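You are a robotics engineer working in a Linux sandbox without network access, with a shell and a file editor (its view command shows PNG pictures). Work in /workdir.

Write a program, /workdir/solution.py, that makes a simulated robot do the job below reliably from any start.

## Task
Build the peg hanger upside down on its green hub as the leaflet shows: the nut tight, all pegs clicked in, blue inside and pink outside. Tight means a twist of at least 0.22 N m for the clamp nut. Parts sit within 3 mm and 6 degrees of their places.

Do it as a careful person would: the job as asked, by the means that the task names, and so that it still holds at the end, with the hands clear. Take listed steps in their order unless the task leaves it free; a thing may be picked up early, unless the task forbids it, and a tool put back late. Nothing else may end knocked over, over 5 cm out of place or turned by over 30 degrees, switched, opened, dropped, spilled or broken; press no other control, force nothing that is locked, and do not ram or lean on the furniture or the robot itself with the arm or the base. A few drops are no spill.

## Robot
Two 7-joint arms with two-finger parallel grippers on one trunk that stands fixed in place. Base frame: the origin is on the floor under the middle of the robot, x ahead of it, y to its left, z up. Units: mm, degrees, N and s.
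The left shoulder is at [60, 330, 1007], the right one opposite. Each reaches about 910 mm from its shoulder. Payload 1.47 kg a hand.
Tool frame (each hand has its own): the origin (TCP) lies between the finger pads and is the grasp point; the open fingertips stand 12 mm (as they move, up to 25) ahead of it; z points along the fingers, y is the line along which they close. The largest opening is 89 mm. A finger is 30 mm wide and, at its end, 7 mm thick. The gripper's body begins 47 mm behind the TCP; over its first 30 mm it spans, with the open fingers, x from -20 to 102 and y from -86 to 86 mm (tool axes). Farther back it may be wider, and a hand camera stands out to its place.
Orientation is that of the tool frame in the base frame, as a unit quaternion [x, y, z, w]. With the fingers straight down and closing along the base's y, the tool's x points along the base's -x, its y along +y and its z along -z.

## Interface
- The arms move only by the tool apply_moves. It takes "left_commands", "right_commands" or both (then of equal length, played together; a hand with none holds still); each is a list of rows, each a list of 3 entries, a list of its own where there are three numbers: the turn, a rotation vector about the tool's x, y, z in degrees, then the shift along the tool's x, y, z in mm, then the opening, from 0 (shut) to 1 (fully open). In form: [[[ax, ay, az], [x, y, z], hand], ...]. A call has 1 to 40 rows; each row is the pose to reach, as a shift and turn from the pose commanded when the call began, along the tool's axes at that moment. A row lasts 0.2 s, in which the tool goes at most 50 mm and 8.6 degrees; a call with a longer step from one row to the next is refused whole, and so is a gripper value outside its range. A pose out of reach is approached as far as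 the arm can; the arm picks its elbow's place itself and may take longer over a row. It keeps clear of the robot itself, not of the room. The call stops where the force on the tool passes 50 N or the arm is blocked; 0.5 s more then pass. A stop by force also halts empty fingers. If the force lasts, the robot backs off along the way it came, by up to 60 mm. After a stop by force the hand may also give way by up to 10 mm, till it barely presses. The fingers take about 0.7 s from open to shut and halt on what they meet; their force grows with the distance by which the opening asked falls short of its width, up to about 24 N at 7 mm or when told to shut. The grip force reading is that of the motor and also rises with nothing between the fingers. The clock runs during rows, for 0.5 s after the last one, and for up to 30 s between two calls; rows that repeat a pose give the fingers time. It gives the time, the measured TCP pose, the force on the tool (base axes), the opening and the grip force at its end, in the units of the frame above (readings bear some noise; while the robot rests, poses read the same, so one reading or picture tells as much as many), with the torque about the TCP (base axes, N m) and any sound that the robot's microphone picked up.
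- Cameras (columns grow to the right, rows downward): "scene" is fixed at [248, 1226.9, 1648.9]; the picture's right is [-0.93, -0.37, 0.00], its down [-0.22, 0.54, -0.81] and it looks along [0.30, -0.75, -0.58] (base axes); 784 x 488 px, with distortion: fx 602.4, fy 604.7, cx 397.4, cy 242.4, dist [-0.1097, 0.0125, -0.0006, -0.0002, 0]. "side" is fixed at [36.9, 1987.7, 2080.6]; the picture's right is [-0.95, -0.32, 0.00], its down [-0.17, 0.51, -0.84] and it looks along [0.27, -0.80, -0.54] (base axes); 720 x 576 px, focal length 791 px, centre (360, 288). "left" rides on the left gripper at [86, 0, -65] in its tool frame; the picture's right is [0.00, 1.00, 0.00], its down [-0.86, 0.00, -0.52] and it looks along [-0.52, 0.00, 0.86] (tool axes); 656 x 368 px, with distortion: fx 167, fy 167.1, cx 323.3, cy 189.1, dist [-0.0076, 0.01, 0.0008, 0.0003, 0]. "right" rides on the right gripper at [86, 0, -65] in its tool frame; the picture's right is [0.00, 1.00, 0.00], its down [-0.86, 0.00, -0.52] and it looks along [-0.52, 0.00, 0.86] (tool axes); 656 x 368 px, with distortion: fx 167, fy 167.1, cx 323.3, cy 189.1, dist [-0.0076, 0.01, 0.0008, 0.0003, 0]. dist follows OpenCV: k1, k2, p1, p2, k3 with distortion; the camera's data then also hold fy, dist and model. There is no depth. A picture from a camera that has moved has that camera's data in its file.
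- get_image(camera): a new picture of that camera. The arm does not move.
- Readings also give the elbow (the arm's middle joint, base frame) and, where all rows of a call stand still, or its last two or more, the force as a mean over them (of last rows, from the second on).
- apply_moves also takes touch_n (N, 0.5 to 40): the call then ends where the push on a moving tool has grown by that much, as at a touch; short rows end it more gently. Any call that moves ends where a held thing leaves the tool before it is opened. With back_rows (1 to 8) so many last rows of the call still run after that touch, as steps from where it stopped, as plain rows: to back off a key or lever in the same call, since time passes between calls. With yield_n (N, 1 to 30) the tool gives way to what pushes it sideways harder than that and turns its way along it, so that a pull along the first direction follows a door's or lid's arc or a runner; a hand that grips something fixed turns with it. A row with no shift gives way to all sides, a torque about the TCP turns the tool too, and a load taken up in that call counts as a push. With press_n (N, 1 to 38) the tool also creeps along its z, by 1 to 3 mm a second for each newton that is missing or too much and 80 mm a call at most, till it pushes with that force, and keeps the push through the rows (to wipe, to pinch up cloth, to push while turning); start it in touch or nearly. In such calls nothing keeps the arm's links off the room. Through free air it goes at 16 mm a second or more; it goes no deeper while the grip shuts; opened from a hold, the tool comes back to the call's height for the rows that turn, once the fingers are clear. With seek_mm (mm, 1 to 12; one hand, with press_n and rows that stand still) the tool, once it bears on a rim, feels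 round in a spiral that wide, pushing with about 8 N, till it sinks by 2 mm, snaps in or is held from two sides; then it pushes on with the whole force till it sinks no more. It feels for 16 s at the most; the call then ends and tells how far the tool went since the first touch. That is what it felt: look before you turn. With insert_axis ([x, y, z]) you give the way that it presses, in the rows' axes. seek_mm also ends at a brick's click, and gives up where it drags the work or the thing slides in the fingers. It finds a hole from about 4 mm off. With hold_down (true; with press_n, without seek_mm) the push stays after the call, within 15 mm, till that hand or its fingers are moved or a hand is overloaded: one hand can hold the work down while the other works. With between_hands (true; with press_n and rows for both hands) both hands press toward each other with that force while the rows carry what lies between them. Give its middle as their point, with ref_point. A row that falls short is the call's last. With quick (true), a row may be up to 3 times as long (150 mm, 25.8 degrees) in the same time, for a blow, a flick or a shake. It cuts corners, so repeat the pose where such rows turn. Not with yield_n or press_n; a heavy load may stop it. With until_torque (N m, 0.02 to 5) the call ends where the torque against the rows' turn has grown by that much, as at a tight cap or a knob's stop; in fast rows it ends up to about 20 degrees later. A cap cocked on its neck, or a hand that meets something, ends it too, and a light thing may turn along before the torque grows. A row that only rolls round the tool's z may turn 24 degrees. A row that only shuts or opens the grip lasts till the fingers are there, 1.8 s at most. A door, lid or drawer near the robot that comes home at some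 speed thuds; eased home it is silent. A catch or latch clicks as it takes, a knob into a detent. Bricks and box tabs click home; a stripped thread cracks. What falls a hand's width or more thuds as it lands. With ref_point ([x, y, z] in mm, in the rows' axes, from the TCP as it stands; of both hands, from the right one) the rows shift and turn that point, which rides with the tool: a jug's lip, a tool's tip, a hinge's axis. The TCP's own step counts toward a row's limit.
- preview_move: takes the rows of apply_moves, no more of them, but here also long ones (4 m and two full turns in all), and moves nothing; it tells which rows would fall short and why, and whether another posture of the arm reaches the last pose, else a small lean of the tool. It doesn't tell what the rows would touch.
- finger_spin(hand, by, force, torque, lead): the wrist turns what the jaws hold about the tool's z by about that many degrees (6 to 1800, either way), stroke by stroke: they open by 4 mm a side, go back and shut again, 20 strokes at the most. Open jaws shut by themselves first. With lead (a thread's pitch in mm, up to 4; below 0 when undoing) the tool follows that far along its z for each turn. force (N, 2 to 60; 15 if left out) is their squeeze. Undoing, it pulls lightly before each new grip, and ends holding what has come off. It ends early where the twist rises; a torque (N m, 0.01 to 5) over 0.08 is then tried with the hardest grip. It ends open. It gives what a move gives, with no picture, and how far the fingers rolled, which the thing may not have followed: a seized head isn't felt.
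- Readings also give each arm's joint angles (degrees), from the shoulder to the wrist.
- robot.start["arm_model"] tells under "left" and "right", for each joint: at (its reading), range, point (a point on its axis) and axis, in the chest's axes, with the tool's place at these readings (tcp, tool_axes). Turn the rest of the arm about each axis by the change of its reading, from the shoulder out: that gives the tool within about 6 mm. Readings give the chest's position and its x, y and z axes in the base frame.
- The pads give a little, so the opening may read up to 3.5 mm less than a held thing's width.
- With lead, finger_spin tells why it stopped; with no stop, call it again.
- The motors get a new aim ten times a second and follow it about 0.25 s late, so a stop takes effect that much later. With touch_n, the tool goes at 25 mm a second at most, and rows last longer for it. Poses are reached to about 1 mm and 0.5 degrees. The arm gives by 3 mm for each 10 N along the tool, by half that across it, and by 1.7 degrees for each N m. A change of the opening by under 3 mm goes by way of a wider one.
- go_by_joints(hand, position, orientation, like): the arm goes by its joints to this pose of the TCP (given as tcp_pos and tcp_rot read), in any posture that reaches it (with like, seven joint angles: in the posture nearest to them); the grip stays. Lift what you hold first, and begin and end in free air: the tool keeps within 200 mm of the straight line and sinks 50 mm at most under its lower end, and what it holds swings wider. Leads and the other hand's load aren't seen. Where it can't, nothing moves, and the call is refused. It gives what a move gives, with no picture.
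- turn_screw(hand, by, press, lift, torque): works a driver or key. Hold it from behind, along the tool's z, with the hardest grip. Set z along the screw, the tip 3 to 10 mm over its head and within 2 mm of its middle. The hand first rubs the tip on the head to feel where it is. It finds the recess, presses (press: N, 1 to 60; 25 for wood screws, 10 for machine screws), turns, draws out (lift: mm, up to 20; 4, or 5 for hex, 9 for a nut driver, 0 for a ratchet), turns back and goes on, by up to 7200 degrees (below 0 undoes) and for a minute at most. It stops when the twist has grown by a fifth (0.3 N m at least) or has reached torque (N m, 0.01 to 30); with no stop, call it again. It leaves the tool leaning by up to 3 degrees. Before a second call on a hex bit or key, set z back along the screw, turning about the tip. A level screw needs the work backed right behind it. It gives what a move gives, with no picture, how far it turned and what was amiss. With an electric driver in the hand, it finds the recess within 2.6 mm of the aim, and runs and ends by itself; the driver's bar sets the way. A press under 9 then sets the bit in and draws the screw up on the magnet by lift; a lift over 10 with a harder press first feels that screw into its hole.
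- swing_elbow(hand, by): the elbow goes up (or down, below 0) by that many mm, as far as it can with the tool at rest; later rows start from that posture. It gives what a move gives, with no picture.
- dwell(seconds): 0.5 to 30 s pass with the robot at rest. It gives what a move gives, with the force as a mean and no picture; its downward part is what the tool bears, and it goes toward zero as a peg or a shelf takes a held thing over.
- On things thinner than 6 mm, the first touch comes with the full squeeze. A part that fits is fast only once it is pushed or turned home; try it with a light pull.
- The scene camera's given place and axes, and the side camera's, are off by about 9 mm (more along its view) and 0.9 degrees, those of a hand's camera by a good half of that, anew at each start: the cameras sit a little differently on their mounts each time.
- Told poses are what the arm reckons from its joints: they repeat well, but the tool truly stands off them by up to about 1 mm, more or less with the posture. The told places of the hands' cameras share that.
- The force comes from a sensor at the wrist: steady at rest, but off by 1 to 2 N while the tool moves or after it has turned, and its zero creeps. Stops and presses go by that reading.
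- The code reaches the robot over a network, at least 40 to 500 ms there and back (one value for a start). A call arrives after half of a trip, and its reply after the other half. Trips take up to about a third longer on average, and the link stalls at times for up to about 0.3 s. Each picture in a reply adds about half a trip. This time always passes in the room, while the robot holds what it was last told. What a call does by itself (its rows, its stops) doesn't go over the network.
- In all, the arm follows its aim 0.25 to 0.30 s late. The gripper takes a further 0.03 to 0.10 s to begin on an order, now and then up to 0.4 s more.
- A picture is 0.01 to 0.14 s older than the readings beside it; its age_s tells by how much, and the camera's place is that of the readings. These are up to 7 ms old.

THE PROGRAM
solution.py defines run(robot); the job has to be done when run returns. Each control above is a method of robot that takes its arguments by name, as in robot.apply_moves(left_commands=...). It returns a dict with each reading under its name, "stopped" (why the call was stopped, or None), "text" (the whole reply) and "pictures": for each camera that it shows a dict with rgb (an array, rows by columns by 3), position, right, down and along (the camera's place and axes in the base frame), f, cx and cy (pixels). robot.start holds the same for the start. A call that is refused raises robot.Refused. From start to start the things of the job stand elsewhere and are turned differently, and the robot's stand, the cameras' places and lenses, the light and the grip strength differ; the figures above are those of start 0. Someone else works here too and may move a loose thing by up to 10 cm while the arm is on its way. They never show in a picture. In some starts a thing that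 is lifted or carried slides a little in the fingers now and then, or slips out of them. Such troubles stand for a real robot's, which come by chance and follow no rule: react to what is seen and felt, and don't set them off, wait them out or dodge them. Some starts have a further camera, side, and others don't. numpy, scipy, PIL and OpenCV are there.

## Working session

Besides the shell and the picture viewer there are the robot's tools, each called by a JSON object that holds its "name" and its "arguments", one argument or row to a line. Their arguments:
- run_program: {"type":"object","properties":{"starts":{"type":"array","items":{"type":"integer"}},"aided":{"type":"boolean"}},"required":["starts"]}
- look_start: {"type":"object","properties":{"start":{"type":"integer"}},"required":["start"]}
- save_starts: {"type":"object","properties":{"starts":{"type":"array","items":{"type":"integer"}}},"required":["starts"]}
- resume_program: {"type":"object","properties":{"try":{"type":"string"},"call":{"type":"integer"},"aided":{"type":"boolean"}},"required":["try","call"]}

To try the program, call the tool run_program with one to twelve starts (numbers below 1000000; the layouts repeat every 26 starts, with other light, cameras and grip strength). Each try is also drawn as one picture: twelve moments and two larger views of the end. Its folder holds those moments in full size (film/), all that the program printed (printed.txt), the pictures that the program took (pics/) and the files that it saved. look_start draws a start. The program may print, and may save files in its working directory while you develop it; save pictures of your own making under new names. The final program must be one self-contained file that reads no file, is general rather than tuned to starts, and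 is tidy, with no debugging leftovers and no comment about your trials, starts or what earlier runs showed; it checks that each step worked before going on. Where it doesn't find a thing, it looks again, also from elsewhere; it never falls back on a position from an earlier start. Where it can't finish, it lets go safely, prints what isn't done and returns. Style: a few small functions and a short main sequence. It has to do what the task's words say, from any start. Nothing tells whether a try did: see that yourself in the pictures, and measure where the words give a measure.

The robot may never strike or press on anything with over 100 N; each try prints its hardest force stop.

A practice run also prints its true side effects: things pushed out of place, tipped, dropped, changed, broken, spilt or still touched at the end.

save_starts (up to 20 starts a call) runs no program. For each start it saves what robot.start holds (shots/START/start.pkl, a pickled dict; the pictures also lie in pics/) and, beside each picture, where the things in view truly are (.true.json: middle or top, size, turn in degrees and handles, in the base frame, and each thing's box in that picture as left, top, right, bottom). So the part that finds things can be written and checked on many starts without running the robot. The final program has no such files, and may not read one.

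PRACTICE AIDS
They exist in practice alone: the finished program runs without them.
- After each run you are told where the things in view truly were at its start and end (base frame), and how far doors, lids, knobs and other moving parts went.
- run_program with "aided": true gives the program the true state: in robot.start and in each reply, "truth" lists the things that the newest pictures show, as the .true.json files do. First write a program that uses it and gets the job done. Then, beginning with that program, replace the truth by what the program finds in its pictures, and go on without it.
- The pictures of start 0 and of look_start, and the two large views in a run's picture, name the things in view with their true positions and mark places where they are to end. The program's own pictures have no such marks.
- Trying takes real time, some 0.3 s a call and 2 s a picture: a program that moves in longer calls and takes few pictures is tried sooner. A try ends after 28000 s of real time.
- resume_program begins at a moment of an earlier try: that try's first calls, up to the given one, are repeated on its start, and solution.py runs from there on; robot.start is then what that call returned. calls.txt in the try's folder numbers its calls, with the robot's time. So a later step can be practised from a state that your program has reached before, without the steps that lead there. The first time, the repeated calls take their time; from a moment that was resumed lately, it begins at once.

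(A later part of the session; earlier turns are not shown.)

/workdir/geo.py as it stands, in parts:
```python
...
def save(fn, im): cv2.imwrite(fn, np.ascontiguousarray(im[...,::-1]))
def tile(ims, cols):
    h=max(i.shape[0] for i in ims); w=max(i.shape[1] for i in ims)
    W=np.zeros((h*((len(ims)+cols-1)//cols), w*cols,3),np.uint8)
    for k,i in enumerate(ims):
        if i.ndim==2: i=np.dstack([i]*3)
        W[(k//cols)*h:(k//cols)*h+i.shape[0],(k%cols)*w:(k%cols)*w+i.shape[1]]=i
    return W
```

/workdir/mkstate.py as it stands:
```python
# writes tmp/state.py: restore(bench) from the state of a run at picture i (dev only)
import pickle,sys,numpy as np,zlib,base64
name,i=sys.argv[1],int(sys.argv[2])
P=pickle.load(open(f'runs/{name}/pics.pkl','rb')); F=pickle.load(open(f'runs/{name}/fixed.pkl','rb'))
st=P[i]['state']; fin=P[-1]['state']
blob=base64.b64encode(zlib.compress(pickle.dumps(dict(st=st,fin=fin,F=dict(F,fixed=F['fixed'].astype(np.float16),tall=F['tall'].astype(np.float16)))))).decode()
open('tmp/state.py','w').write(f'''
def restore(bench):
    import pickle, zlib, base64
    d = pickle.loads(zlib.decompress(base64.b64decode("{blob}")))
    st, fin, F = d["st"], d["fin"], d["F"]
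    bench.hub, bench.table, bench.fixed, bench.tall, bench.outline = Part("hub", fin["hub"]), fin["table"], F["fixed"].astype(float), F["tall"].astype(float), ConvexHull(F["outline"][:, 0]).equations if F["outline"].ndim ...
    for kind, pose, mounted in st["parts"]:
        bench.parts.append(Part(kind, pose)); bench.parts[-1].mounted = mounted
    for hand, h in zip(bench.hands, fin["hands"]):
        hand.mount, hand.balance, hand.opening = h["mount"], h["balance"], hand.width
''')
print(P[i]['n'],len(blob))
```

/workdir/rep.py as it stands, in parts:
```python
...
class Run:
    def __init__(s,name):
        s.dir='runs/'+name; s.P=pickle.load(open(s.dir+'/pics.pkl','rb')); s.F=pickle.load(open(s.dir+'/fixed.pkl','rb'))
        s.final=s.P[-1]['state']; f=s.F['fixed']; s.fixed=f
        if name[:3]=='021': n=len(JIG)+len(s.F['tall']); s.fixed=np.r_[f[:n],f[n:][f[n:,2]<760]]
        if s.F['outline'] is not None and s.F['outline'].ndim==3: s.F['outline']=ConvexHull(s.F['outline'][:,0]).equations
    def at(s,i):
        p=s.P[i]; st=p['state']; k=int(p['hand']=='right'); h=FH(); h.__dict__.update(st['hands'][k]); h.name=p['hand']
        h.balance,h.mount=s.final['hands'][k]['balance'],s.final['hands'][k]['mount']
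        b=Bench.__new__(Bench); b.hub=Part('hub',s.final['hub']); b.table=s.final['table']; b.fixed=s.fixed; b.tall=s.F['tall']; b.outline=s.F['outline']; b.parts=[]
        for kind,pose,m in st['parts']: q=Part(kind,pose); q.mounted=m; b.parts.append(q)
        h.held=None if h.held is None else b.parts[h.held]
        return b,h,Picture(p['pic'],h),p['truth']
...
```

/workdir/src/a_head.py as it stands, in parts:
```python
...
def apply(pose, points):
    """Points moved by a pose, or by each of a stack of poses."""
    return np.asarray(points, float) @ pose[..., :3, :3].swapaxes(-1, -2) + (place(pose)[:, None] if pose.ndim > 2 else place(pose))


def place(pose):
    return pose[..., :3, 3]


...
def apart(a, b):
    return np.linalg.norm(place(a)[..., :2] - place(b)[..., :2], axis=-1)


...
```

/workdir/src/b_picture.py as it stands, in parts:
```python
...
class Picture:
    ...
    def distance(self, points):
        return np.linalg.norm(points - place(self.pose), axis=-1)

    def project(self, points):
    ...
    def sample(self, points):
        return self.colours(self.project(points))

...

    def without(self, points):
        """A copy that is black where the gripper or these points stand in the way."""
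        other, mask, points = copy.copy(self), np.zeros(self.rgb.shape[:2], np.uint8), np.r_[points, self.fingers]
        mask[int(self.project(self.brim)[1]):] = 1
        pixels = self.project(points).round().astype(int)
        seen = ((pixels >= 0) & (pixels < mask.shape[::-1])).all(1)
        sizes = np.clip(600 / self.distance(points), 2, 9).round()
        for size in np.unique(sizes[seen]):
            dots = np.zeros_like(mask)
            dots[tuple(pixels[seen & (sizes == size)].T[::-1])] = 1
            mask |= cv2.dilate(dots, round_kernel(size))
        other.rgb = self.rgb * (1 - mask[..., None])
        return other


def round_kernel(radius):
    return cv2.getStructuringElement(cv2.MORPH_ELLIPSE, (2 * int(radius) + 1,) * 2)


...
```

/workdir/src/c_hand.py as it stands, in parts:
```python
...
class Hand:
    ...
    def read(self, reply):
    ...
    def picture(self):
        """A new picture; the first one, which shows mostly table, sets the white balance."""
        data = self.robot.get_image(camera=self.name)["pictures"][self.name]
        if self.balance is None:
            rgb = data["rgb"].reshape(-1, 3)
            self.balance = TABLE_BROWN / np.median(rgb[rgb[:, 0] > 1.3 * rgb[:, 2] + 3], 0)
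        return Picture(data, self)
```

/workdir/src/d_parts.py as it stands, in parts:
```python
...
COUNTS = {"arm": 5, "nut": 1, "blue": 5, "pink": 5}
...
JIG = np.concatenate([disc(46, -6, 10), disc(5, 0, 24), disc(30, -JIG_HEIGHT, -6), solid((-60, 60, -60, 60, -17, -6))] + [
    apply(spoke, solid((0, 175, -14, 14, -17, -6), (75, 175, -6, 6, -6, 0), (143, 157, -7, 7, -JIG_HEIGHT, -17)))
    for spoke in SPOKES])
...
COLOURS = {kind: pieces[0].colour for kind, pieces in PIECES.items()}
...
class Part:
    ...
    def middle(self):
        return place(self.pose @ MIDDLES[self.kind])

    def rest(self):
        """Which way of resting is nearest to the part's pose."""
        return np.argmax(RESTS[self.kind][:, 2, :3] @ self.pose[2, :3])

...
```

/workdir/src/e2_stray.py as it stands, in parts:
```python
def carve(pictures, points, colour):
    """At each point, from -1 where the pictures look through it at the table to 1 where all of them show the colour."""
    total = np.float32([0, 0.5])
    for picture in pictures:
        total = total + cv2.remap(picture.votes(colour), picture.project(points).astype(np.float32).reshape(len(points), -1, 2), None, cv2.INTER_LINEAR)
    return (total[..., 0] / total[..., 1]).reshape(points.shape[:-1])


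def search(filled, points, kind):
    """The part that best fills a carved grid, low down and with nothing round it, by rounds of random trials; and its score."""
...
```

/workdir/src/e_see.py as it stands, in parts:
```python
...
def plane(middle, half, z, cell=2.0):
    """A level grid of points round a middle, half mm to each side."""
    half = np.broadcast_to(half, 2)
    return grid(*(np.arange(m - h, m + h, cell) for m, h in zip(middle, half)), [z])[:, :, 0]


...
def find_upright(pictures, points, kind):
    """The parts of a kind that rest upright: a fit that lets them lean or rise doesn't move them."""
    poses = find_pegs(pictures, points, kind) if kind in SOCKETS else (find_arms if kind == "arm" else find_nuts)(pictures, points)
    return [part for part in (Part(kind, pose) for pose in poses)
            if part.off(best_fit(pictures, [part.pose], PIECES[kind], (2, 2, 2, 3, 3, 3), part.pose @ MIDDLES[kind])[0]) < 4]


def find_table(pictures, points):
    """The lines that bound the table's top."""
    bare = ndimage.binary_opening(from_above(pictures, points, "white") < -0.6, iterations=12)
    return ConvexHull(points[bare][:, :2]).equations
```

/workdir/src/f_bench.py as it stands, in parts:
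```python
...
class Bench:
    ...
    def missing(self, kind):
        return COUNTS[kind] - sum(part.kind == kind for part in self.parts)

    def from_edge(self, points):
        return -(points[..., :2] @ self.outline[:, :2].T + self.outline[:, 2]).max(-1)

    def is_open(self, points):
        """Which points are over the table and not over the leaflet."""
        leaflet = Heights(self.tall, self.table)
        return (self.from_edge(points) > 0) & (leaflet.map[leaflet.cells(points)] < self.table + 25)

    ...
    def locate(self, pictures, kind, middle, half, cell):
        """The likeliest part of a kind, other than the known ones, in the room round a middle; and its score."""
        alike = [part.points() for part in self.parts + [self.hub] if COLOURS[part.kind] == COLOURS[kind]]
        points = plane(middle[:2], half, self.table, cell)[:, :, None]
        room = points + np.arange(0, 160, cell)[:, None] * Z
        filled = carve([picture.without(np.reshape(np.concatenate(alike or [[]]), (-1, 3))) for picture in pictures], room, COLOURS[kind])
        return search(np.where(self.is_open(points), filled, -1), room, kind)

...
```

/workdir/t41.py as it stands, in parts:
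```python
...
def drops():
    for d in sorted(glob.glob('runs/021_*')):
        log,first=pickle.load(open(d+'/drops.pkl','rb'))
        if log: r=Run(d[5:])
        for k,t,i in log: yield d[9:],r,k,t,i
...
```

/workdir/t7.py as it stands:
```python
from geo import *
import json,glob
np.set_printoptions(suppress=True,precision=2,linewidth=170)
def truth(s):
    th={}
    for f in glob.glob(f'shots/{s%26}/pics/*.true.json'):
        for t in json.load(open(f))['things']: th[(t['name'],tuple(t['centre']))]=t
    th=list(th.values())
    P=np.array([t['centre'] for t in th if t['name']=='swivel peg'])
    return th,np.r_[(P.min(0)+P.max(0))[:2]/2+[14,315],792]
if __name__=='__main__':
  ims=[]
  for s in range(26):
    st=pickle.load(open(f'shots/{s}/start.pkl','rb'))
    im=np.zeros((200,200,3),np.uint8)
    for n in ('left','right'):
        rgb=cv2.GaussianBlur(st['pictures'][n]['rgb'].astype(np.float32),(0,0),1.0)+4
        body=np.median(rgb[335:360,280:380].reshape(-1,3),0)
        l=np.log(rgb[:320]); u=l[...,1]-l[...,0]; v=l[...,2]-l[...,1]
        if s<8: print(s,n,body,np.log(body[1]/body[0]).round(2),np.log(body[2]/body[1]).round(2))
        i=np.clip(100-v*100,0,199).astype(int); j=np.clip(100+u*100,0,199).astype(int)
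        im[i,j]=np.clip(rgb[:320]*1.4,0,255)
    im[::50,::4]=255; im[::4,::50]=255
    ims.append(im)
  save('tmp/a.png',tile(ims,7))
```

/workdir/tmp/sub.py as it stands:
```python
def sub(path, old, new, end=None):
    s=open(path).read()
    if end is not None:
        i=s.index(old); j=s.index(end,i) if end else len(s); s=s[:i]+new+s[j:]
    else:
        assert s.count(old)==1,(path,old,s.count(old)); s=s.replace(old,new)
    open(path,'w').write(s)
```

View /workdir/start0/pics/000_scene.png

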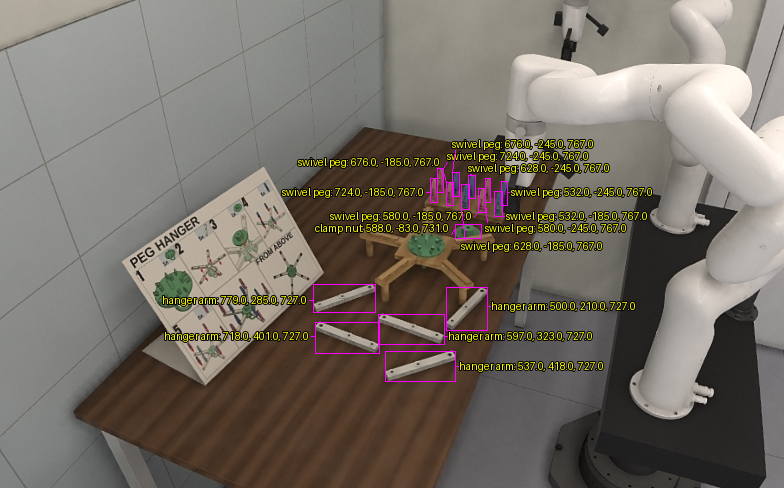

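```bash
cd /workdir && export OMP_NUM_THREADS=1 && cat t41.py t50.py dev.py; grep -n "survey\|coarse\|fine\|TROUBLE" runs/028_start3/trace.txt | cut -c1-220; for s in 2 11 12 23; do echo == $s; grep -n "survey\|TROUBLE" runs/027_start$s/trace.txt | cut -c1-200; done
```

```text
from rep import *
import sys,glob
def drops():
    for d in sorted(glob.glob('runs/021_*')):
        log,first=pickle.load(open(d+'/drops.pkl','rb'))
        if log: r=Run(d[5:])
        for k,t,i in log: yield d[9:],r,k,t,i
if __name__=='__main__':
  ims=[]
  for name,r,k,t,i in drops():
    if k not in sys.argv[1].split(): continue
    row=[]
    for j in (1,2) if len(sys.argv)<3 else range(4):
        p=r.at(i+j)[2]; c=p.project(np.array(t['centre'])).round().astype(int); w=55 if k in SOCKETS else 85
        im=np.pad(np.clip(p.rgb*1.3,0,255).astype(np.uint8),((200,200),(200,200),(0,0)))[c[1]+200-w:c[1]+200+w,c[0]+200-w:c[0]+200+w]
        row.append(cv2.resize(im,(220,220) if k in SOCKETS else (320,320),interpolation=cv2.INTER_CUBIC))
    im=np.hstack(row); cv2.putText(im,f"{name} {i} t{t['tilt']}",(3,14),0,.5,(255,255,0),1); ims.append(im)
  save('tmp/a.png',tile(ims[:24],4 if 'blue' in sys.argv[1] else 3))
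# planner dry run for strays: random lying parts between pick place and goal
from t22 import *
import t22
def case(s,kind,rng):
    b=bench_of(s); hub=b.hub.pose
    arms=[p for p in b.parts if p.kind=='arm']; n=5 if kind!='arm' else rng.integers(5)
    for p,k in list(zip(arms,SPOKES[rng.permutation(5)]))[:n]: p.pose=hub@k@shift(PIN_RADIUS); p.mounted=True
    if kind in SOCKETS:
        p=b.loose('nut')[0]; p.pose=hub@shift(z=12); p.mounted=True
        for c in SOCKETS:
            m=5 if c!=kind and kind=='pink' else rng.integers(5) if c==kind else 0
            for p,a in list(zip(b.loose(c),arms))[:m]: p.pose=a.pose@shift(SOCKETS[c],0,5); p.mounted=True
    part=b.loose(kind)[-1]; goals=[g for g in goals_of(b,kind) if all(apart(p.pose,g.host.pose@g.offset)>20 for p in b.parts if p.mounted and p.kind==kind)]
    others=b.points(part); tree=KDTree(others); src=part.middle()
    for _ in range(200):
        g=goals[rng.integers(len(goals))]; f=rng.uniform(0,1); c=src*(1-f)+place(g.host.pose@g.offset)*f+rng.normal(0,45,3)
        part.pose=flat(c[0],c[1],720,rng.uniform(0,360))@RESTS[kind][rng.integers(int(kind!='arm'),len(RESTS[kind]))]
        if tree.query(part.points())[0].min()>3: break
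    return b,part,goals
if __name__=='__main__':
  rng=np.random.default_rng(int(sys.argv[2]))
  for s in range(int(sys.argv[3])):
    s=s%26; kind=rng.choice(sys.argv[1].split()); b,part,goals=case(s,kind,rng); t=time.time()
    line=f'{s} {kind} rest{part.rest()} {(part.middle()-place(b.hub.pose))[:2].round()} g{len(goals)}'
    for _ in range(3):
        picks=pick_options(b,part); ways=[cheapest(picks,place_options(b,kind,g)) for g in goals]; j=int(np.argmin([w[0] for w in ways])); cost,pick,off=ways[j]
        if pick is None: line+=' NOPICK'; break
        line+=' '+desc(pick); h=pick.hand; h.held,h.hold,h.grip,h.pose,h.width=part,pick.hold,pick.grip,pick.route[-1],pick.hold.width; rest=part.rest(); part.pose=h.pose@inv(h.grip)
        if off is None:
            p=free_spot(b,h,goals); h.held=None
            if p is None: line+=' NOSPOT'; break
            part.pose=p; line+=f'>{(part.middle()-place(b.hub.pose))[:2].round()}'; continue
        if rest:
            try: k,off=taking_over(b,h,goals[j])
            except Trouble: line+=' NOTAKE'; break
            m=k.route[0]@inv(k.grip); line+=f' => {desc(k)[:7]} at {place(k.route[0]).round()} z {k.route[0][:3,2].round(1)} {(m@h.grip)[:3,2].round(1)}'
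        break
    print(line,f'{time.time()-t:.0f}s',flush=True)
import pickle,json,glob,numpy as np,cv2
np.set_printoptions(suppress=True,precision=2,linewidth=170)
from geo import save,tile
from t7 import truth
def load_src(g,*names):
    for n in names:
        for f in sorted(glob.glob(f'src/{n}_*.py')): exec(compile(open(f).read(),f,'exec'),g)
def balance_of(rgb):
    b=np.median(rgb[335:360,280:380].reshape(-1,3),0); return b[1]/b
85:   # coarse blue 0.72 ERR [-131.2  487.3  -40.2] yaw -50.3 tilt 0
99:   # fine -0.06 False rest 1 [0] ERR [-95.4 583.6 -61.4] yaw 152.1 tilt 0
100:   # coarse blue 0.57 ERR [221.6 592.2 -90.1] yaw 122.3 tilt 0
124:   # fine 0.51 False rest 1 [-0.0, -0.0, -0.0] ERR [291.8 590.7 -41.1] yaw 108.9 tilt 0
125:   # coarse blue 0.57 ERR [283.4 592.4 -44.2] yaw 114.4 tilt 0
142:   # fine 0.48 False rest 1 [-0.0, -0.0, -0.0] ERR [293.2 589.8 -13.8] yaw 112.6 tilt 0
143:   # survey 
== 2
111:   # survey [542.23, 0.27, 793.82, 0.0, 0.0, 0.0] [array([-3.2, -5.5, -7.1,  0.1,  0.1, -0.3]), array([ 0.2,  2.8,  0.7,  0.5, -0.1, -0.1])] 
125:   # TROUBLE a part slipped out of the fingers
162:   # survey 
410:   # TROUBLE a part slipped out of the fingers
497:   # survey 
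512:   # TROUBLE a part slipped out of the fingers
601:   # survey 
603:   # TROUBLE no blue peg is found within reach
688:   # survey 
690:   # TROUBLE no blue peg is found within reach
775:   # survey 
777:   # TROUBLE no blue peg is found within reach
862:   # survey 
864:   # TROUBLE no blue peg is found within reach
949:   # survey 
951:   # TROUBLE no blue peg is found within reach
1036:   # survey 
1038:   # TROUBLE no blue peg is found within reach
1123:   # survey 
== 11
111:   # survey [692.93, 0.7, 793.97, 0.0, 0.0, -0.02] [array([-0.6, -0.8, -3.7, -0.3,  0.4, -0.3]), array([-5.1,  1. , -6.7, -0.3, -0. ,  0.2])] 
124:   # TROUBLE a part slipped out of the fingers
212:   # survey 
324:   # TROUBLE no hanger arm is found within reach
411:   # survey 
413:   # TROUBLE no hanger arm is found within reach
498:   # survey 
500:   # TROUBLE no hanger arm is found within reach
587:   # survey 
589:   # TROUBLE no hanger arm is found within reach
623:   # survey 
633:   # TROUBLE the hanger arm isn't where it was
722:   # survey 
== 12
111:   # survey [642.77, 50.48, 793.61, 0.0, 0.0, 0.0] [array([ 0.3,  5.5, -6.2,  0.2,  0.6, -0.4]), array([ 3.1,  2.2, 10. ,  0. , -0.3,  0. ])] 
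121:   # TROUBLE the hanger arm isn't where it was
211:   # survey 
314:   # TROUBLE no hanger arm is found within reach
404:   # survey 
406:   # TROUBLE no hanger arm is found within reach
493:   # survey 
495:   # TROUBLE no hanger arm is found within reach
583:   # survey 
585:   # TROUBLE no hanger arm is found within reach
674:   # survey 
676:   # TROUBLE no hanger arm is found within reach
764:   # survey 
== 23
109:   # survey [642.05, 50.74, 793.83, 0.0, 0.0, 0.08] [array([ 0.4,  3.8,  0.3, -0.3,  0.3, -0.2]), array([ 2.2, -2.3, -2.8, -0.1,  0.7,  0.7])] 
330:   # TROUBLE a part slipped out of the fingers
417:   # survey 
512:   # TROUBLE no blue peg is found within reach
600:   # survey 
602:   # TROUBLE no blue peg is found within reach
687:   # survey 
689:   # TROUBLE no blue peg is found within reach
775:   # survey 
777:   # TROUBLE no blue peg is found within reach
865:   # survey 
867:   # TROUBLE no blue peg is found within reach
952:   # survey 
```

```bash
cd /workdir && export OMP_NUM_THREADS=1 && cat > t53.py <<'EOF'
# top view of the table as the first survey sees it, with the outline
from rep import *
import sys
ims=[]
for name in sys.argv[1:]:
    r=Run(name); n=[i for i,p in enumerate(r.P) if p['state']['parts']][0]
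    A=[r.at(i) for i in range(n)]; b=A[0][0]; hidden=apply(b.hub.pose,JIG)
    P=[a[2].without(hidden) for a in A]
    pts=plane(place(b.hub.pose)[:2]+50,(430,820),b.table,3)
    tot=0;w=1e-9
    for p in P:
        rgb=p.sample(pts); k=(p.distance(pts)**-2*(rgb.max(-1)>1))[...,None]; tot=tot+rgb*k; w=w+k
    im=np.clip(tot/w*1.3,0,255).astype(np.uint8)
    e=b.from_edge(pts); im[abs(e)<2]=(255,255,0); o=b.is_open(pts); im[o^ndimage.binary_erosion(o)]=(0,255,0)
    im=np.ascontiguousarray(im[::-1,::-1]); cv2.putText(im,name,(3,14),0,.5,(255,255,0),1); ims.append(im)
save('tmp/a.png',tile(ims,3))
EOF
python t53.py 027_start{0,1,2,3,7,9,11,12,16,20,22,23}
```

```text
(no output)
```

View /workdir/tmp/a.png

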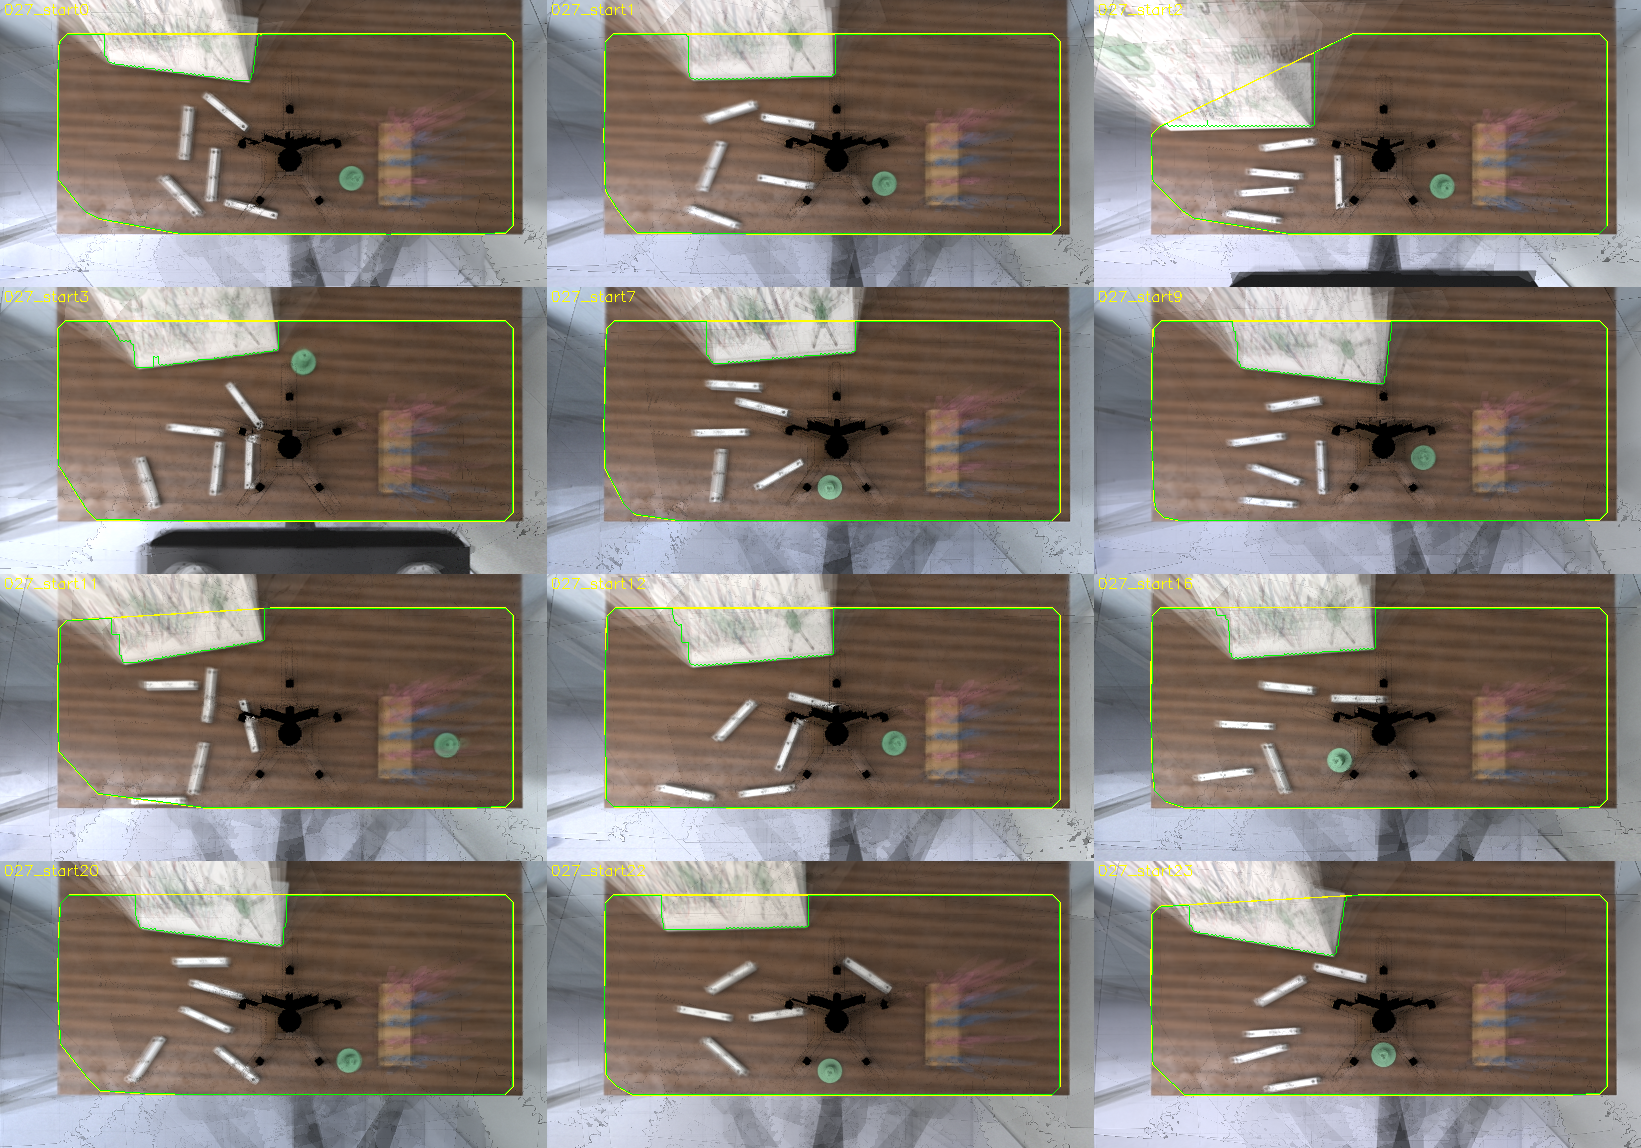

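```bash
cd /workdir && export OMP_NUM_THREADS=1 PYTHONPATH=tmp && python - <<'EOF'
from sub import sub
sub('src/e_see.py','''    return ConvexHull(points[bare][:, :2]).equations''','''    return ConvexHull(cv2.boxPoints(cv2.minAreaRect(points[bare][:, :2].astype(np.float32)))).equations''')
sub('src/b_picture.py','''    def without(self, points):''','''    def covered(self, points):
        """Which pixels are covered by points that stand a few mm apart."""
        mask, pixels = np.zeros(self.rgb.shape[:2], np.uint8), self.project(points).round().astype(int)
        seen = ((pixels >= 0) & (pixels < mask.shape[::-1])).all(1)
        sizes = np.clip(600 / self.distance(points), 2, 9).round()
        for size in np.unique(sizes[seen]):
            dots = np.zeros_like(mask)
            dots[tuple(pixels[seen & (sizes == size)].T[::-1])] = 1
            mask |= cv2.dilate(dots, round_kernel(size))
        return mask > 0

    def without(self, points, backdrop=None):
        """A copy that is black where the gripper or these points stand in the way, and beyond a backdrop."""
        other, mask = copy.copy(self), self.covered(np.r_[points, self.fingers])
        mask[int(self.project(self.brim)[1]):] = True
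        other.rgb = self.rgb * ~(mask if backdrop is None else mask | ~self.covered(backdrop))[..., None]
        return other


''',end='def round_kernel')
sub('src/f_bench.py','''        alike = [part.points()''','''        alike = np.concatenate([np.zeros((0, 3))] + [part.points() for part in self.parts + [self.hub] if COLOURS[part.kind] == COLOURS[kind]])
        top, points = plane(middle[:2], 800, self.table, 4), plane(middle[:2], half, self.table, cell)[:, :, None]
        top, room = top[self.is_open(top) & (self.from_edge(top) > 8)], points + np.arange(0, 160, cell)[:, None] * Z
        filled = carve([picture.without(alike, top) for picture in pictures], room, COLOURS[kind])
''',end='        return search(')
sub('rep.py',"s.F['outline']=ConvexHull(s.F['outline'][:,0]).equations","s.F['outline']=ConvexHull(cv2.boxPoints(cv2.minAreaRect(s.F['outline'][:,0].astype(np.float32)))).equations")
sub('mkstate.py','''ConvexHull(F["outline"][:, 0]).equations''','''ConvexHull(cv2.boxPoints(cv2.minAreaRect(F["outline"][:, 0].astype(np.float32)))).equations''')
EOF
cat > t54.py <<'EOF'
# coarse stray search on recorded surveys: t54.py RUN first last
from rep import *
import sys,re
NAME={'arm':'hanger arm','nut':'clamp nut','blue':'swivel peg','pink':'swivel peg'}
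def survey(name,i0,i1,ims):
    r=Run(name); A=[r.at(i) for i in range(i0,i1+1)]; b=A[0][0]; P=[a[2] for a in A]
    T={tuple(t['centre']):t for a in A[-20:] for t in a[3]}.values()
    mounted=[p for p in b.parts if p.mounted]
    hidden=np.concatenate([apply(b.hub.pose,JIG)]+[p.points() for p in mounted]); points=plane(place(b.hub.pose)[:2]+50,(330,720),b.table)
    clear=[p.without(hidden) for p in P]
    b.parts=mounted+[part for kind in COUNTS if len([p for p in mounted if p.kind==kind])<COUNTS[kind] for part in find_upright(clear,points,kind) if b.is_open(part.middle())]
    for kind in COUNTS:
        n=b.missing(kind)
        for k in range(n+(n>0)):
            t0=time.time(); part,score=b.locate(P,kind,place(b.hub.pose)+50,(330,720),4); b.parts.append(part)
            t=min((t for t in T if t['name']==NAME[kind]),key=lambda t:np.linalg.norm(part.middle()-t['centre']))
            print(name,kind,'EXTRA' if k==n else '',f'{score:.2f}',(part.middle()-place(b.hub.pose)).round(),'err',(part.middle()-t['centre']).round(),'tilt',t['tilt'],f'{time.time()-t0:.0f}s',flush=True)
if __name__=='__main__':
    for arg in sys.argv[1:]:
        name,*rest=arg.split(':')
        if name[:3]=='021': first=pickle.load(open(f'runs/{name}/drops.pkl','rb'))[1]; survey(name,first,first+19,[])
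        elif len(rest)==2: survey(name,*map(int,rest),[])
        else:
            L=open(f'runs/{name}/trace.txt').read().split('\n'); k=[i for i,l in enumerate(L) if '# survey' in l][int(rest[0])]; j=max(i for i in range(k) if 'TROUBLE' in L[i])
            ids=[int(l.split()[3]) for l in L[j:k] if ' pic ' in l]; survey(name,ids[-20],ids[-1],[])
EOF
(python t54.py 028_start3:0:19 027_start2:3 027_start11:1 027_start12:1 027_start23:1 021_start27 021_start28 > tmp/o1.txt 2>&1 &  python t54.py 021_start{30,31,34,35,43,47} > tmp/o2.txt 2>&1; wait); cat tmp/o1.txt tmp/o2.txt
```

```text
Traceback (most recent call last):
  File "/workdir/t54.py", line 2, in <module>
    from rep import *
  File "/workdir/rep.py", line 2, in <module>
    from dev import *
  File "/workdir/dev.py", line 1, in <module>
    import pickle,json,glob,numpy as np,cv2
ModuleNotFoundError: No module named 'cv2'
Traceback (most recent call last):
  File "/workdir/t54.py", line 2, in <module>
    from rep import *
  File "/workdir/rep.py", line 2, in <module>
    from dev import *
  File "/workdir/dev.py", line 1, in <module>
    import pickle,json,glob,numpy as np,cv2
ModuleNotFoundError: No module named 'cv2'
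```

```bash
cd /workdir && echo "PP=$PYTHONPATH"; cp tmp/sub.py sub.py; export OMP_NUM_THREADS=1; (python t54.py 028_start3:0:19 027_start2:3 027_start11:1 027_start12:1 027_start23:1 021_start27 021_start28 > tmp/o1.txt 2>&1 &  python t54.py 021_start{30,31,34,35,43,47} > tmp/o2.txt 2>&1; wait); cat tmp/o1.txt tmp/o2.txt
```

```text
028_start3 blue  0.62 [ -92. -177.  -61.] err [ 1. -1.  6.] tilt 91 4s
028_start3 blue EXTRA 0.47 [96. -1. 45.] err [-4. -4. -1.] tilt 0 4s
027_start2 blue  0.75 [  -2. -252.  -65.] err [-3.  1.  2.] tilt 94 4s
027_start2 blue  0.68 [ -24. -139.  -66.] err [ 0. -0.  1.] tilt 94 4s
027_start2 blue  0.67 [ -26. -283.  -22.] err [-1. -0.  4.] tilt 17 4s
027_start2 blue EXTRA -0.04 [317. 122.  -9.] err [217. 120. -55.] tilt 0 3s
027_start11 arm  0.69 [210. 432. -10.] err [71. 81. 57.] tilt 0 4s
027_start11 arm EXTRA 0.65 [250. 154.  -7.] err [141. -81.  60.] tilt 0 4s
027_start12 arm  0.74 [193. 364. -31.] err [157.  67.  35.] tilt 0 4s
027_start12 arm EXTRA 0.72 [221.  86. -12.] err [181.  51.  55.] tilt 0 3s
027_start23 blue  0.74 [  17. -207.  -65.] err [-2. -2.  2.] tilt 94 4s
027_start23 blue EXTRA -0.01 [409. 678. -63.] err [390. 883.   4.] tilt 94 3s
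027_start23 pink  0.59 [  42. -284.  -21.] err [-0.  1.  4.] tilt 15 3s
027_start23 pink EXTRA -0.07 [  43. -283.  -23.] err [-0.  1.  3.] tilt 15 3s
021_start27 blue  0.43 [  61. -238.  -65.] err [-1.  1.  2.] tilt 94 4s
021_start27 blue  0.26 [  68. -168.  -66.] err [1. 0. 1.] tilt 94 3s
021_start27 blue  0.03 [-120.  239.  -64.] err [-193.  346.    3.] tilt 91 4s
021_start27 blue EXTRA -0.02 [-174.  690.  -50.] err [-246.  798.   17.] tilt 91 4s
021_start27 pink  0.62 [  84. -354.  -23.] err [1. 0. 3.] tilt 14 4s
021_start27 pink  0.56 [ -45. -209.  -65.] err [0. 1. 2.] tilt 94 3s
021_start27 pink EXTRA -0.01 [ -44. -210.  -65.] err [1. 1. 2.] tilt 94 3s
Traceback (most recent call last):
  File "/workdir/t54.py", line 21, in <module>
    if name[:3]=='021': first=pickle.load(open(f'runs/{name}/drops.pkl','rb'))[1]; survey(name,first,first+19,[])
                                                                                   ~~~~~~^^^^^^^^^^^^^^^^^^^^^^^^
  File "/workdir/t54.py", line 16, in survey
    t=min((t for t in T if t['name']==NAME[kind]),key=lambda t:np.linalg.norm(part.middle()-t['centre']))
ValueError: min() iterable argument is empty
021_start30 arm  0.79 [ -9. -18.  15.] err [-1.  4.  0.] tilt 120 4s
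021_start30 arm  0.75 [-79. 174. -50.] err [-3.  6.  5.] tilt 9 4s
021_start30 arm  0.68 [227. 143. -10.] err [87. 41. 57.] tilt 0 4s
021_start30 arm EXTRA 0.63 [249. 429. -34.] err [90. 98. 33.] tilt 0 4s
021_start30 blue  0.69 [   1. -332.  -51.] err [ 0. -1.  0.] tilt 91 4s
021_start30 blue  0.35 [  19. -108.  -64.] err [0. 0. 3.] tilt 94 4s
021_start30 blue EXTRA -0.01 [401. 710. -67.] err [383. 818.  -0.] tilt 94 3s
021_start30 pink  0.69 [  92. -345.  -24.] err [ 2. -1.  3.] tilt 15 3s
021_start30 pink EXTRA -0.05 [  90. -345.  -28.] err [ 1. -1. -2.] tilt 15 4s
021_start31 arm  0.72 [224. 118. -15.] err [92. -0. 52.] tilt 0 4s
021_start31 arm  0.71 [242. 386. -28.] err [110. 268.  39.] tilt 0 4s
021_start31 arm EXTRA 0.62 [ 81. 103. -21.] err [-1.  4.  1.] tilt 36 4s
021_start31 blue  0.83 [  -8. -219.  -65.] err [10.  1.  3.] tilt 94 3s
021_start31 blue  0.72 [ -25. -321.  -52.] err [ 0. -4.  0.] tilt 91 4s
021_start31 blue  0.58 [  14. -230.  -65.] err [ 1. -2.  2.] tilt 91 4s
021_start31 blue  0.50 [ -13. -132.  -64.] err [ 5. -6.  3.] tilt 91 4s
021_start31 blue EXTRA 0.14 [ -47. -216.  -61.] err [-30.   4.   6.] tilt 94 3s
021_start31 pink  0.62 [  -8. -210.  -67.] err [ 9. 10.  1.] tilt 94 4s
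021_start31 pink  0.61 [  92. -284.  -22.] err [1. 2. 5.] tilt 15 4s
021_start31 pink  0.45 [ -49. -231.  -51.] err [-13.  14.  17.] tilt 94 4s
021_start31 pink  0.45 [ -87. -392.  -65.] err [-1.  1.  3.] tilt 91 4s
021_start31 pink EXTRA 0.26 [ -30. -242.  -65.] err [6. 3. 3.] tilt 94 4s
021_start34 blue  0.55 [121.  89. -65.] err [2. 1. 2.] tilt 91 4s
021_start34 blue  0.54 [  20. -149.  -64.] err [ 0. -2.  3.] tilt 94 3s
021_start34 blue  0.36 [  60. -213.  -64.] err [-1. -0.  2.] tilt 91 4s
021_start34 blue EXTRA -0.02 [-143.  684.  -52.] err [-262.  596.   14.] tilt 91 3s
021_start34 pink  0.78 [  11. -227.  -64.] err [ 2. -0.  3.] tilt 91 3s
021_start34 pink  0.52 [  39. -221.  -54.] err [-3.  1.  8.] tilt 82 3s
021_start34 pink  0.41 [  93. -217.  -64.] err [-1.  1.  3.] tilt 94 3s
021_start34 pink EXTRA 0.01 [   9. -226.  -63.] err [0. 1. 4.] tilt 91 3s
021_start35 blue  0.49 [-145.   70.  -64.] err [-3.  1.  3.] tilt 91 3s
021_start35 blue  0.44 [  28. -132.  -66.] err [-0. -1.  2.] tilt 91 3s
021_start35 blue  0.07 [379. 685. -64.] err [521. 616.   3.] tilt 91 3s
021_start35 blue EXTRA -0.01 [329. 688. -58.] err [470. 619.   9.] tilt 91 3s
021_start43 nut  0.26 [-9.  2. -1.] err [-84.  83.  37.] tilt 68 3s
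021_start43 nut EXTRA 0.14 [ 79. -78. -30.] err [4. 3. 8.] tilt 68 3s
021_start43 blue  0.78 [ -29. -235.  -66.] err [-0. -1.  2.] tilt 91 3s
021_start43 blue  0.71 [ -45. -296.  -50.] err [0. 4. 1.] tilt 94 3s
021_start43 blue  0.67 [ -36. -177.  -65.] err [-0.  0.  2.] tilt 91 3s
021_start43 blue EXTRA 0.06 [ -47. -301.  -50.] err [-2. -2.  1.] tilt 94 3s
021_start47 arm  0.77 [216. 389. -32.] err [134. 227.  35.] tilt 0 3s
021_start47 arm  0.68 [230. 138.  -2.] err [93. 44. 63.] tilt 90 3s
021_start47 arm  0.67 [207. 328.  16.] err [126. 166.  83.] tilt 0 3s
021_start47 arm EXTRA 0.65 [205. 261.  19.] err [123.  99.  86.] tilt 0 3s
021_start47 blue  0.67 [  43. -344.  -23.] err [1. 1. 3.] tilt 17 3s
021_start47 blue  0.62 [ -19. -330.  -51.] err [2. 1. 0.] tilt 91 3s
021_start47 blue EXTRA -0.02 [-185.  685.  -46.] err [-100.  629.   17.] tilt 102 3s
021_start47 pink  0.36 [  21. -288.  -23.] err [-1.  1.  3.] tilt 19 3s
021_start47 pink  0.22 [  53. -220.  -65.] err [1. 0. 2.] tilt 91 3s
021_start47 pink  0.10 [-85.  59. -58.] err [0. 3. 4.] tilt 102 3s
021_start47 pink EXTRA -0.05 [229. 342. -26.] err [314. 286.  37.] tilt 102 3s
```

```bash
cd /workdir && export OMP_NUM_THREADS=1 && python - <<'EOF'
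from sub import sub
sub('src/b_picture.py','''    def covered(self, points):
        """Which pixels are covered by points that stand a few mm apart."""''','''    def covered(self, points, radius=3.6):
        """Which pixels are covered by balls of a radius round the points."""''')
sub('src/b_picture.py','np.clip(600 / self.distance(points), 2, 9).round()','np.clip(radius * self.focal[0] / self.distance(points), 2, 2.5 * radius).round()')
sub('src/b_picture.py','''    def without(self, points, backdrop=None):''','''    def blacked(self, mask):
        other = copy.copy(self)
        other.rgb = self.rgb * ~mask[..., None]
        return other

    def without(self, points):
        """A copy that is black where the gripper or these points stand in the way."""
        mask = self.covered(np.r_[points, self.fingers])
        mask[int(self.project(self.brim)[1]):] = True
        return self.blacked(mask)


''',end='def round_kernel')
sub('src/f_bench.py','''        alike = np.concatenate([np.zeros''','''        alike = np.concatenate([self.tall] + [part.points() for part in self.parts + [self.hub] if COLOURS[part.kind] == COLOURS[kind]])
        top, points = plane(middle[:2], 800, self.table, 4), plane(middle[:2], half, self.table, cell)[:, :, None]
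        top, room = top[self.from_edge(top) > 8], points + np.arange(0, 160, cell)[:, None] * Z
        filled = carve([picture.without(alike[:0]).blacked(picture.covered(alike, 8) | ~picture.covered(top)) for picture in pictures], room, COLOURS[kind])
''',end='        return search(')
sub('t54.py',"t=min((t for t in T if t['name']==NAME[kind]),key=lambda t:np.linalg.norm(part.middle()-t['centre']))","t=min((t for t in T if t['name']==NAME[kind]),key=lambda t:np.linalg.norm(part.middle()-t['centre']),default=dict(centre=0,tilt=None))")
EOF
(python t54.py 028_start3:0:19 027_start2:3 027_start11:1 027_start12:1 027_start23:1 021_start27 021_start28 021_start47 > tmp/o1.txt 2>&1 &  python t54.py 021_start{30,31,34,35,43} > tmp/o2.txt 2>&1; wait); cat tmp/o1.txt tmp/o2.txt | cut -c5- | sed 's/ [0-9]*s$//' | paste - - | column -t -s$'\t'
```

```text
bash: column: command not found
```

```bash
cd /workdir && cat tmp/o1.txt tmp/o2.txt | cut -c5- | sed 's/ [0-9]*s$//' | paste - - ; grep -n "def covered" -A 26 src/b_picture.py
```

```text
start3 blue  0.62 [ -91. -177.  -61.] err [ 1. -1.  6.] tilt 91	start3 blue EXTRA 0.35 [97.  3. 46.] err [-2.  1.  0.] tilt 0
start2 blue  0.73 [  -2. -253.  -66.] err [-3. -0.  0.] tilt 94	start2 blue  0.68 [ -24. -139.  -66.] err [ 0. -0.  1.] tilt 94
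start2 blue  0.67 [ -27. -281.  -20.] err [-2.  2.  6.] tilt 17	start2 blue EXTRA 0.05 [ 98. 434. -27.] err [ 69. 339. -73.] tilt 0
start11 arm  0.69 [251. 186. -40.] err [142. -48.  27.] tilt 0	start11 arm EXTRA 0.61 [248. 209. -14.] err [139. -25.  53.] tilt 0
start12 arm  0.61 [220. 127. -43.] err [179.  92.  24.] tilt 0	start12 arm EXTRA 0.53 [218. 162.  -7.] err [178. 128.  60.] tilt 0
start23 blue  0.74 [  17. -207.  -65.] err [-2. -2.  2.] tilt 94	start23 blue EXTRA 0.07 [222. 378.   3.] err [203. 583.  70.] tilt 94
start23 pink  0.59 [  43. -284.  -22.] err [0. 1. 4.] tilt 15	start23 pink EXTRA -0.01 [232. 437. -26.] err [213. 642.  41.] tilt 94
start27 blue  0.43 [  61. -238.  -65.] err [-1.  1.  2.] tilt 94	start27 blue  0.26 [  67. -168.  -66.] err [1. 0. 1.] tilt 94
start27 blue  0.07 [219. 237.   4.] err [147. 345.  72.] tilt 91	start27 blue EXTRA 0.07 [212. 274.  15.] err [140. 381.  82.] tilt 91
start27 pink  0.63 [  84. -354.  -23.] err [1. 0. 3.] tilt 14	start27 pink  0.57 [ -47. -209.  -66.] err [-2.  1.  1.] tilt 94
start27 pink EXTRA 0.00 [213. 234.  -4.] err [141. 341.  63.] tilt 91	start28 arm  0.79 [-71. 184. -45.] err [472. 184. 748.] tilt None
start28 arm  0.75 [-66.  54.   7.] err [476.  54. 801.] tilt None	start28 arm  0.71 [ -7. 246. -53.] err [536. 246. 741.] tilt None
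start28 arm EXTRA 0.59 [ 93. 526. -60.] err [636. 526. 734.] tilt None	start28 nut  0.87 [ -36. -178.  -58.] err [ 506. -178.  736.] tilt None
start28 nut EXTRA -0.05 [ 95. 420.  25.] err [638. 420. 819.] tilt None	start28 blue  0.73 [  31. -358.  -51.] err [ 574. -358.  743.] tilt None
start28 blue  0.63 [   7. -212.  -66.] err [ 549. -212.  728.] tilt None	start28 blue  0.37 [  23. -150.  -62.] err [ 566. -150.  732.] tilt None
start28 blue EXTRA 0.09 [ 97. 420. -10.] err [640. 420. 784.] tilt None	start28 pink  0.69 [ 184. -162.  -65.] err [ 727. -162.  729.] tilt None
start28 pink  0.30 [  8. -81. -63.] err [551. -81. 731.] tilt None	start28 pink  0.06 [  2. -86. -63.] err [545. -86. 731.] tilt None
start28 pink EXTRA 0.03 [-18. -83. -65.] err [524. -83. 728.] tilt None	start47 arm  0.64 [233. 175. -12.] err [96. 81. 54.] tilt 90
start47 arm  0.57 [226. 172. -37.] err [89. 78. 28.] tilt 90	start47 arm  0.51 [225. 353.  -8.] err [143. 191.  60.] tilt 0
start47 arm EXTRA 0.50 [-17. 188. -54.] err [ 2.  9. 11.] tilt 90	start47 blue  0.67 [  43. -344.  -24.] err [0. 1. 3.] tilt 17
start47 blue  0.61 [ -19. -330.  -51.] err [2. 1. 0.] tilt 91	start47 blue EXTRA 0.08 [213. 303.  21.] err [299. 247.  84.] tilt 102
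start47 pink  0.37 [  21. -288.  -17.] err [-1.  1.  8.] tilt 19	start47 pink  0.21 [  53. -220.  -65.] err [0. 0. 2.] tilt 91
start47 pink  0.09 [-83.  60. -59.] err [2. 4. 3.] tilt 102	start47 pink EXTRA -0.01 [222. 295. -24.] err [307. 239.  39.] tilt 102
start30 arm  0.79 [ -9. -18.  15.] err [-1.  4.  0.] tilt 120	start30 arm  0.74 [-80. 175. -51.] err [-3.  7.  4.] tilt 9
start30 arm  0.64 [233. 178. -32.] err [92. 76. 35.] tilt 0	start30 arm EXTRA 0.59 [242. 426. -25.] err [83. 95. 42.] tilt 0
start30 blue  0.68 [   1. -332.  -51.] err [-0. -1.  0.] tilt 91	start30 blue  0.35 [  19. -107.  -64.] err [0. 1. 3.] tilt 94
start30 blue EXTRA 0.09 [228. 316.   1.] err [209. 424.  68.] tilt 94	start30 pink  0.71 [  92. -344.  -23.] err [ 3. -0.  3.] tilt 15
start30 pink EXTRA -0.01 [242. 380. -20.] err [224. 488.  47.] tilt 94	start31 arm  0.57 [ 81. 102. -21.] err [-1.  3.  1.] tilt 36
start31 arm  0.55 [246. 172. -12.] err [114.  53.  56.] tilt 0	start31 arm EXTRA 0.52 [241. 140. -55.] err [110.  22.  13.] tilt 0
start31 blue  0.83 [  -8. -219.  -65.] err [10.  1.  3.] tilt 94	start31 blue  0.72 [ -25. -322.  -52.] err [ 0. -4. -0.] tilt 91
start31 blue  0.54 [   5. -232.  -57.] err [-9. -4. 10.] tilt 91	start31 blue  0.49 [ -13. -132.  -64.] err [ 5. -6.  3.] tilt 91
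start31 blue EXTRA 0.10 [ -16. -229.  -64.] err [ 1. -9.  3.] tilt 94	start31 pink  0.62 [ -32. -243.  -64.] err [4. 2. 3.] tilt 94
start31 pink  0.63 [   7. -181.  -65.] err [-2. -3.  3.] tilt 94	start31 pink  0.60 [  92. -285.  -22.] err [1. 1. 5.] tilt 15
start31 pink  0.43 [ -86. -393.  -64.] err [0. 0. 4.] tilt 91	start31 pink EXTRA -0.02 [244. 375. -50.] err [261. 501.  17.] tilt 91
start34 blue  0.55 [120.  89. -65.] err [2. 1. 2.] tilt 91	start34 blue  0.54 [  20. -149.  -64.] err [ 0. -2.  2.] tilt 94
start34 blue  0.36 [  60. -213.  -65.] err [-1. -1.  2.] tilt 91	start34 blue EXTRA 0.06 [200. 358.  14.] err [ 81. 270.  80.] tilt 91
start34 pink  0.78 [  12. -227.  -64.] err [ 3. -1.  3.] tilt 91	start34 pink  0.45 [  39. -222.  -52.] err [-3. -0. 10.] tilt 82
start34 pink  0.41 [  93. -217.  -64.] err [-1.  1.  3.] tilt 94	start34 pink EXTRA -0.01 [209. 352.  -9.] err [ 91. 263.  57.] tilt 91
start35 blue  0.50 [-144.   70.  -65.] err [-2.  1.  2.] tilt 91	start35 blue  0.44 [  28. -132.  -66.] err [-0. -1.  2.] tilt 91
start35 blue  0.10 [211. 252.  -8.] err [132. 324.  60.] tilt 91	start35 blue EXTRA 0.05 [401. 691. -65.] err [543. 622.   2.] tilt 91
start43 nut  0.16 [ 72. -80. -35.] err [-3.  2.  3.] tilt 68	start43 nut EXTRA 0.10 [226. 227.  21.] err [151. 308.  59.] tilt 68
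start43 blue  0.78 [ -29. -235.  -66.] err [-0. -1.  2.] tilt 91	start43 blue  0.72 [ -45. -295.  -50.] err [0. 4. 1.] tilt 94
start43 blue  0.67 [ -37. -177.  -65.] err [-1. -0.  2.] tilt 91	start43 blue EXTRA 0.07 [218. 238.  16.] err [254. 415.  83.] tilt 91
52:    def covered(self, points, radius=3.6):
53-        """Which pixels are covered by balls of a radius round the points."""
54-        mask, pixels = np.zeros(self.rgb.shape[:2], np.uint8), self.project(points).round().astype(int)
55-        seen = ((pixels >= 0) & (pixels < mask.shape[::-1])).all(1)
56-        sizes = np.clip(radius * self.focal[0] / self.distance(points), 2, 2.5 * radius).round()
57-        for size in np.unique(sizes[seen]):
58-            dots = np.zeros_like(mask)
59-            dots[tuple(pixels[seen & (sizes == size)].T[::-1])] = 1
60-            mask |= cv2.dilate(dots, round_kernel(size))
61-        return mask > 0
62-
63-    def blacked(self, mask):
64-        other = copy.copy(self)
65-        other.rgb = self.rgb * ~mask[..., None]
66-        return other
67-
68-    def without(self, points):
69-        """A copy that is black where the gripper or these points stand in the way."""
70-        mask = self.covered(np.r_[points, self.fingers])
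71-        mask[int(self.project(self.brim)[1]):] = True
72-        return self.blacked(mask)
73-
74-
75-def round_kernel(radius):
76-    return cv2.getStructuringElement(cv2.MORPH_ELLIPSE, (2 * int(radius) + 1,) * 2)
77-
78-
```

```bash
cd /workdir && export OMP_NUM_THREADS=1 && cat > t55.py <<'EOF'
from rep import *
import sys
name=sys.argv[1]; r=Run(name)
L=open(f'runs/{name}/trace.txt').read().split('\n'); k=[i for i,l in enumerate(L) if '# survey' in l][int(sys.argv[2])]; j=max(i for i in range(k) if 'TROUBLE' in L[i])
ids=[int(l.split()[3]) for l in L[j:k] if ' pic ' in l][-20:]
ims=[]
for i in ids:
    b,h,p,t=r.at(i)
    if h.name!='left': continue
    top=plane(place(b.hub.pose)[:2],800,b.table,4); top=top[b.from_edge(top)>8]
    m=p.covered(b.tall,8)|~p.covered(top); im=np.clip(p.rgb*1.2,0,255); im[m]*=[1,.4,.4]
    c=p.project(place(b.hub.pose)+[251,186,-40]).astype(int); im=im.astype(np.uint8).copy(); cv2.circle(im,tuple(map(int,c)),5,(0,255,0),1)
    ims.append(cv2.resize(im,None,fx=.7,fy=.7))
save('tmp/a.png',tile(ims,3))
EOF
python t55.py 027_start11 1
```

```text
(no output)
```

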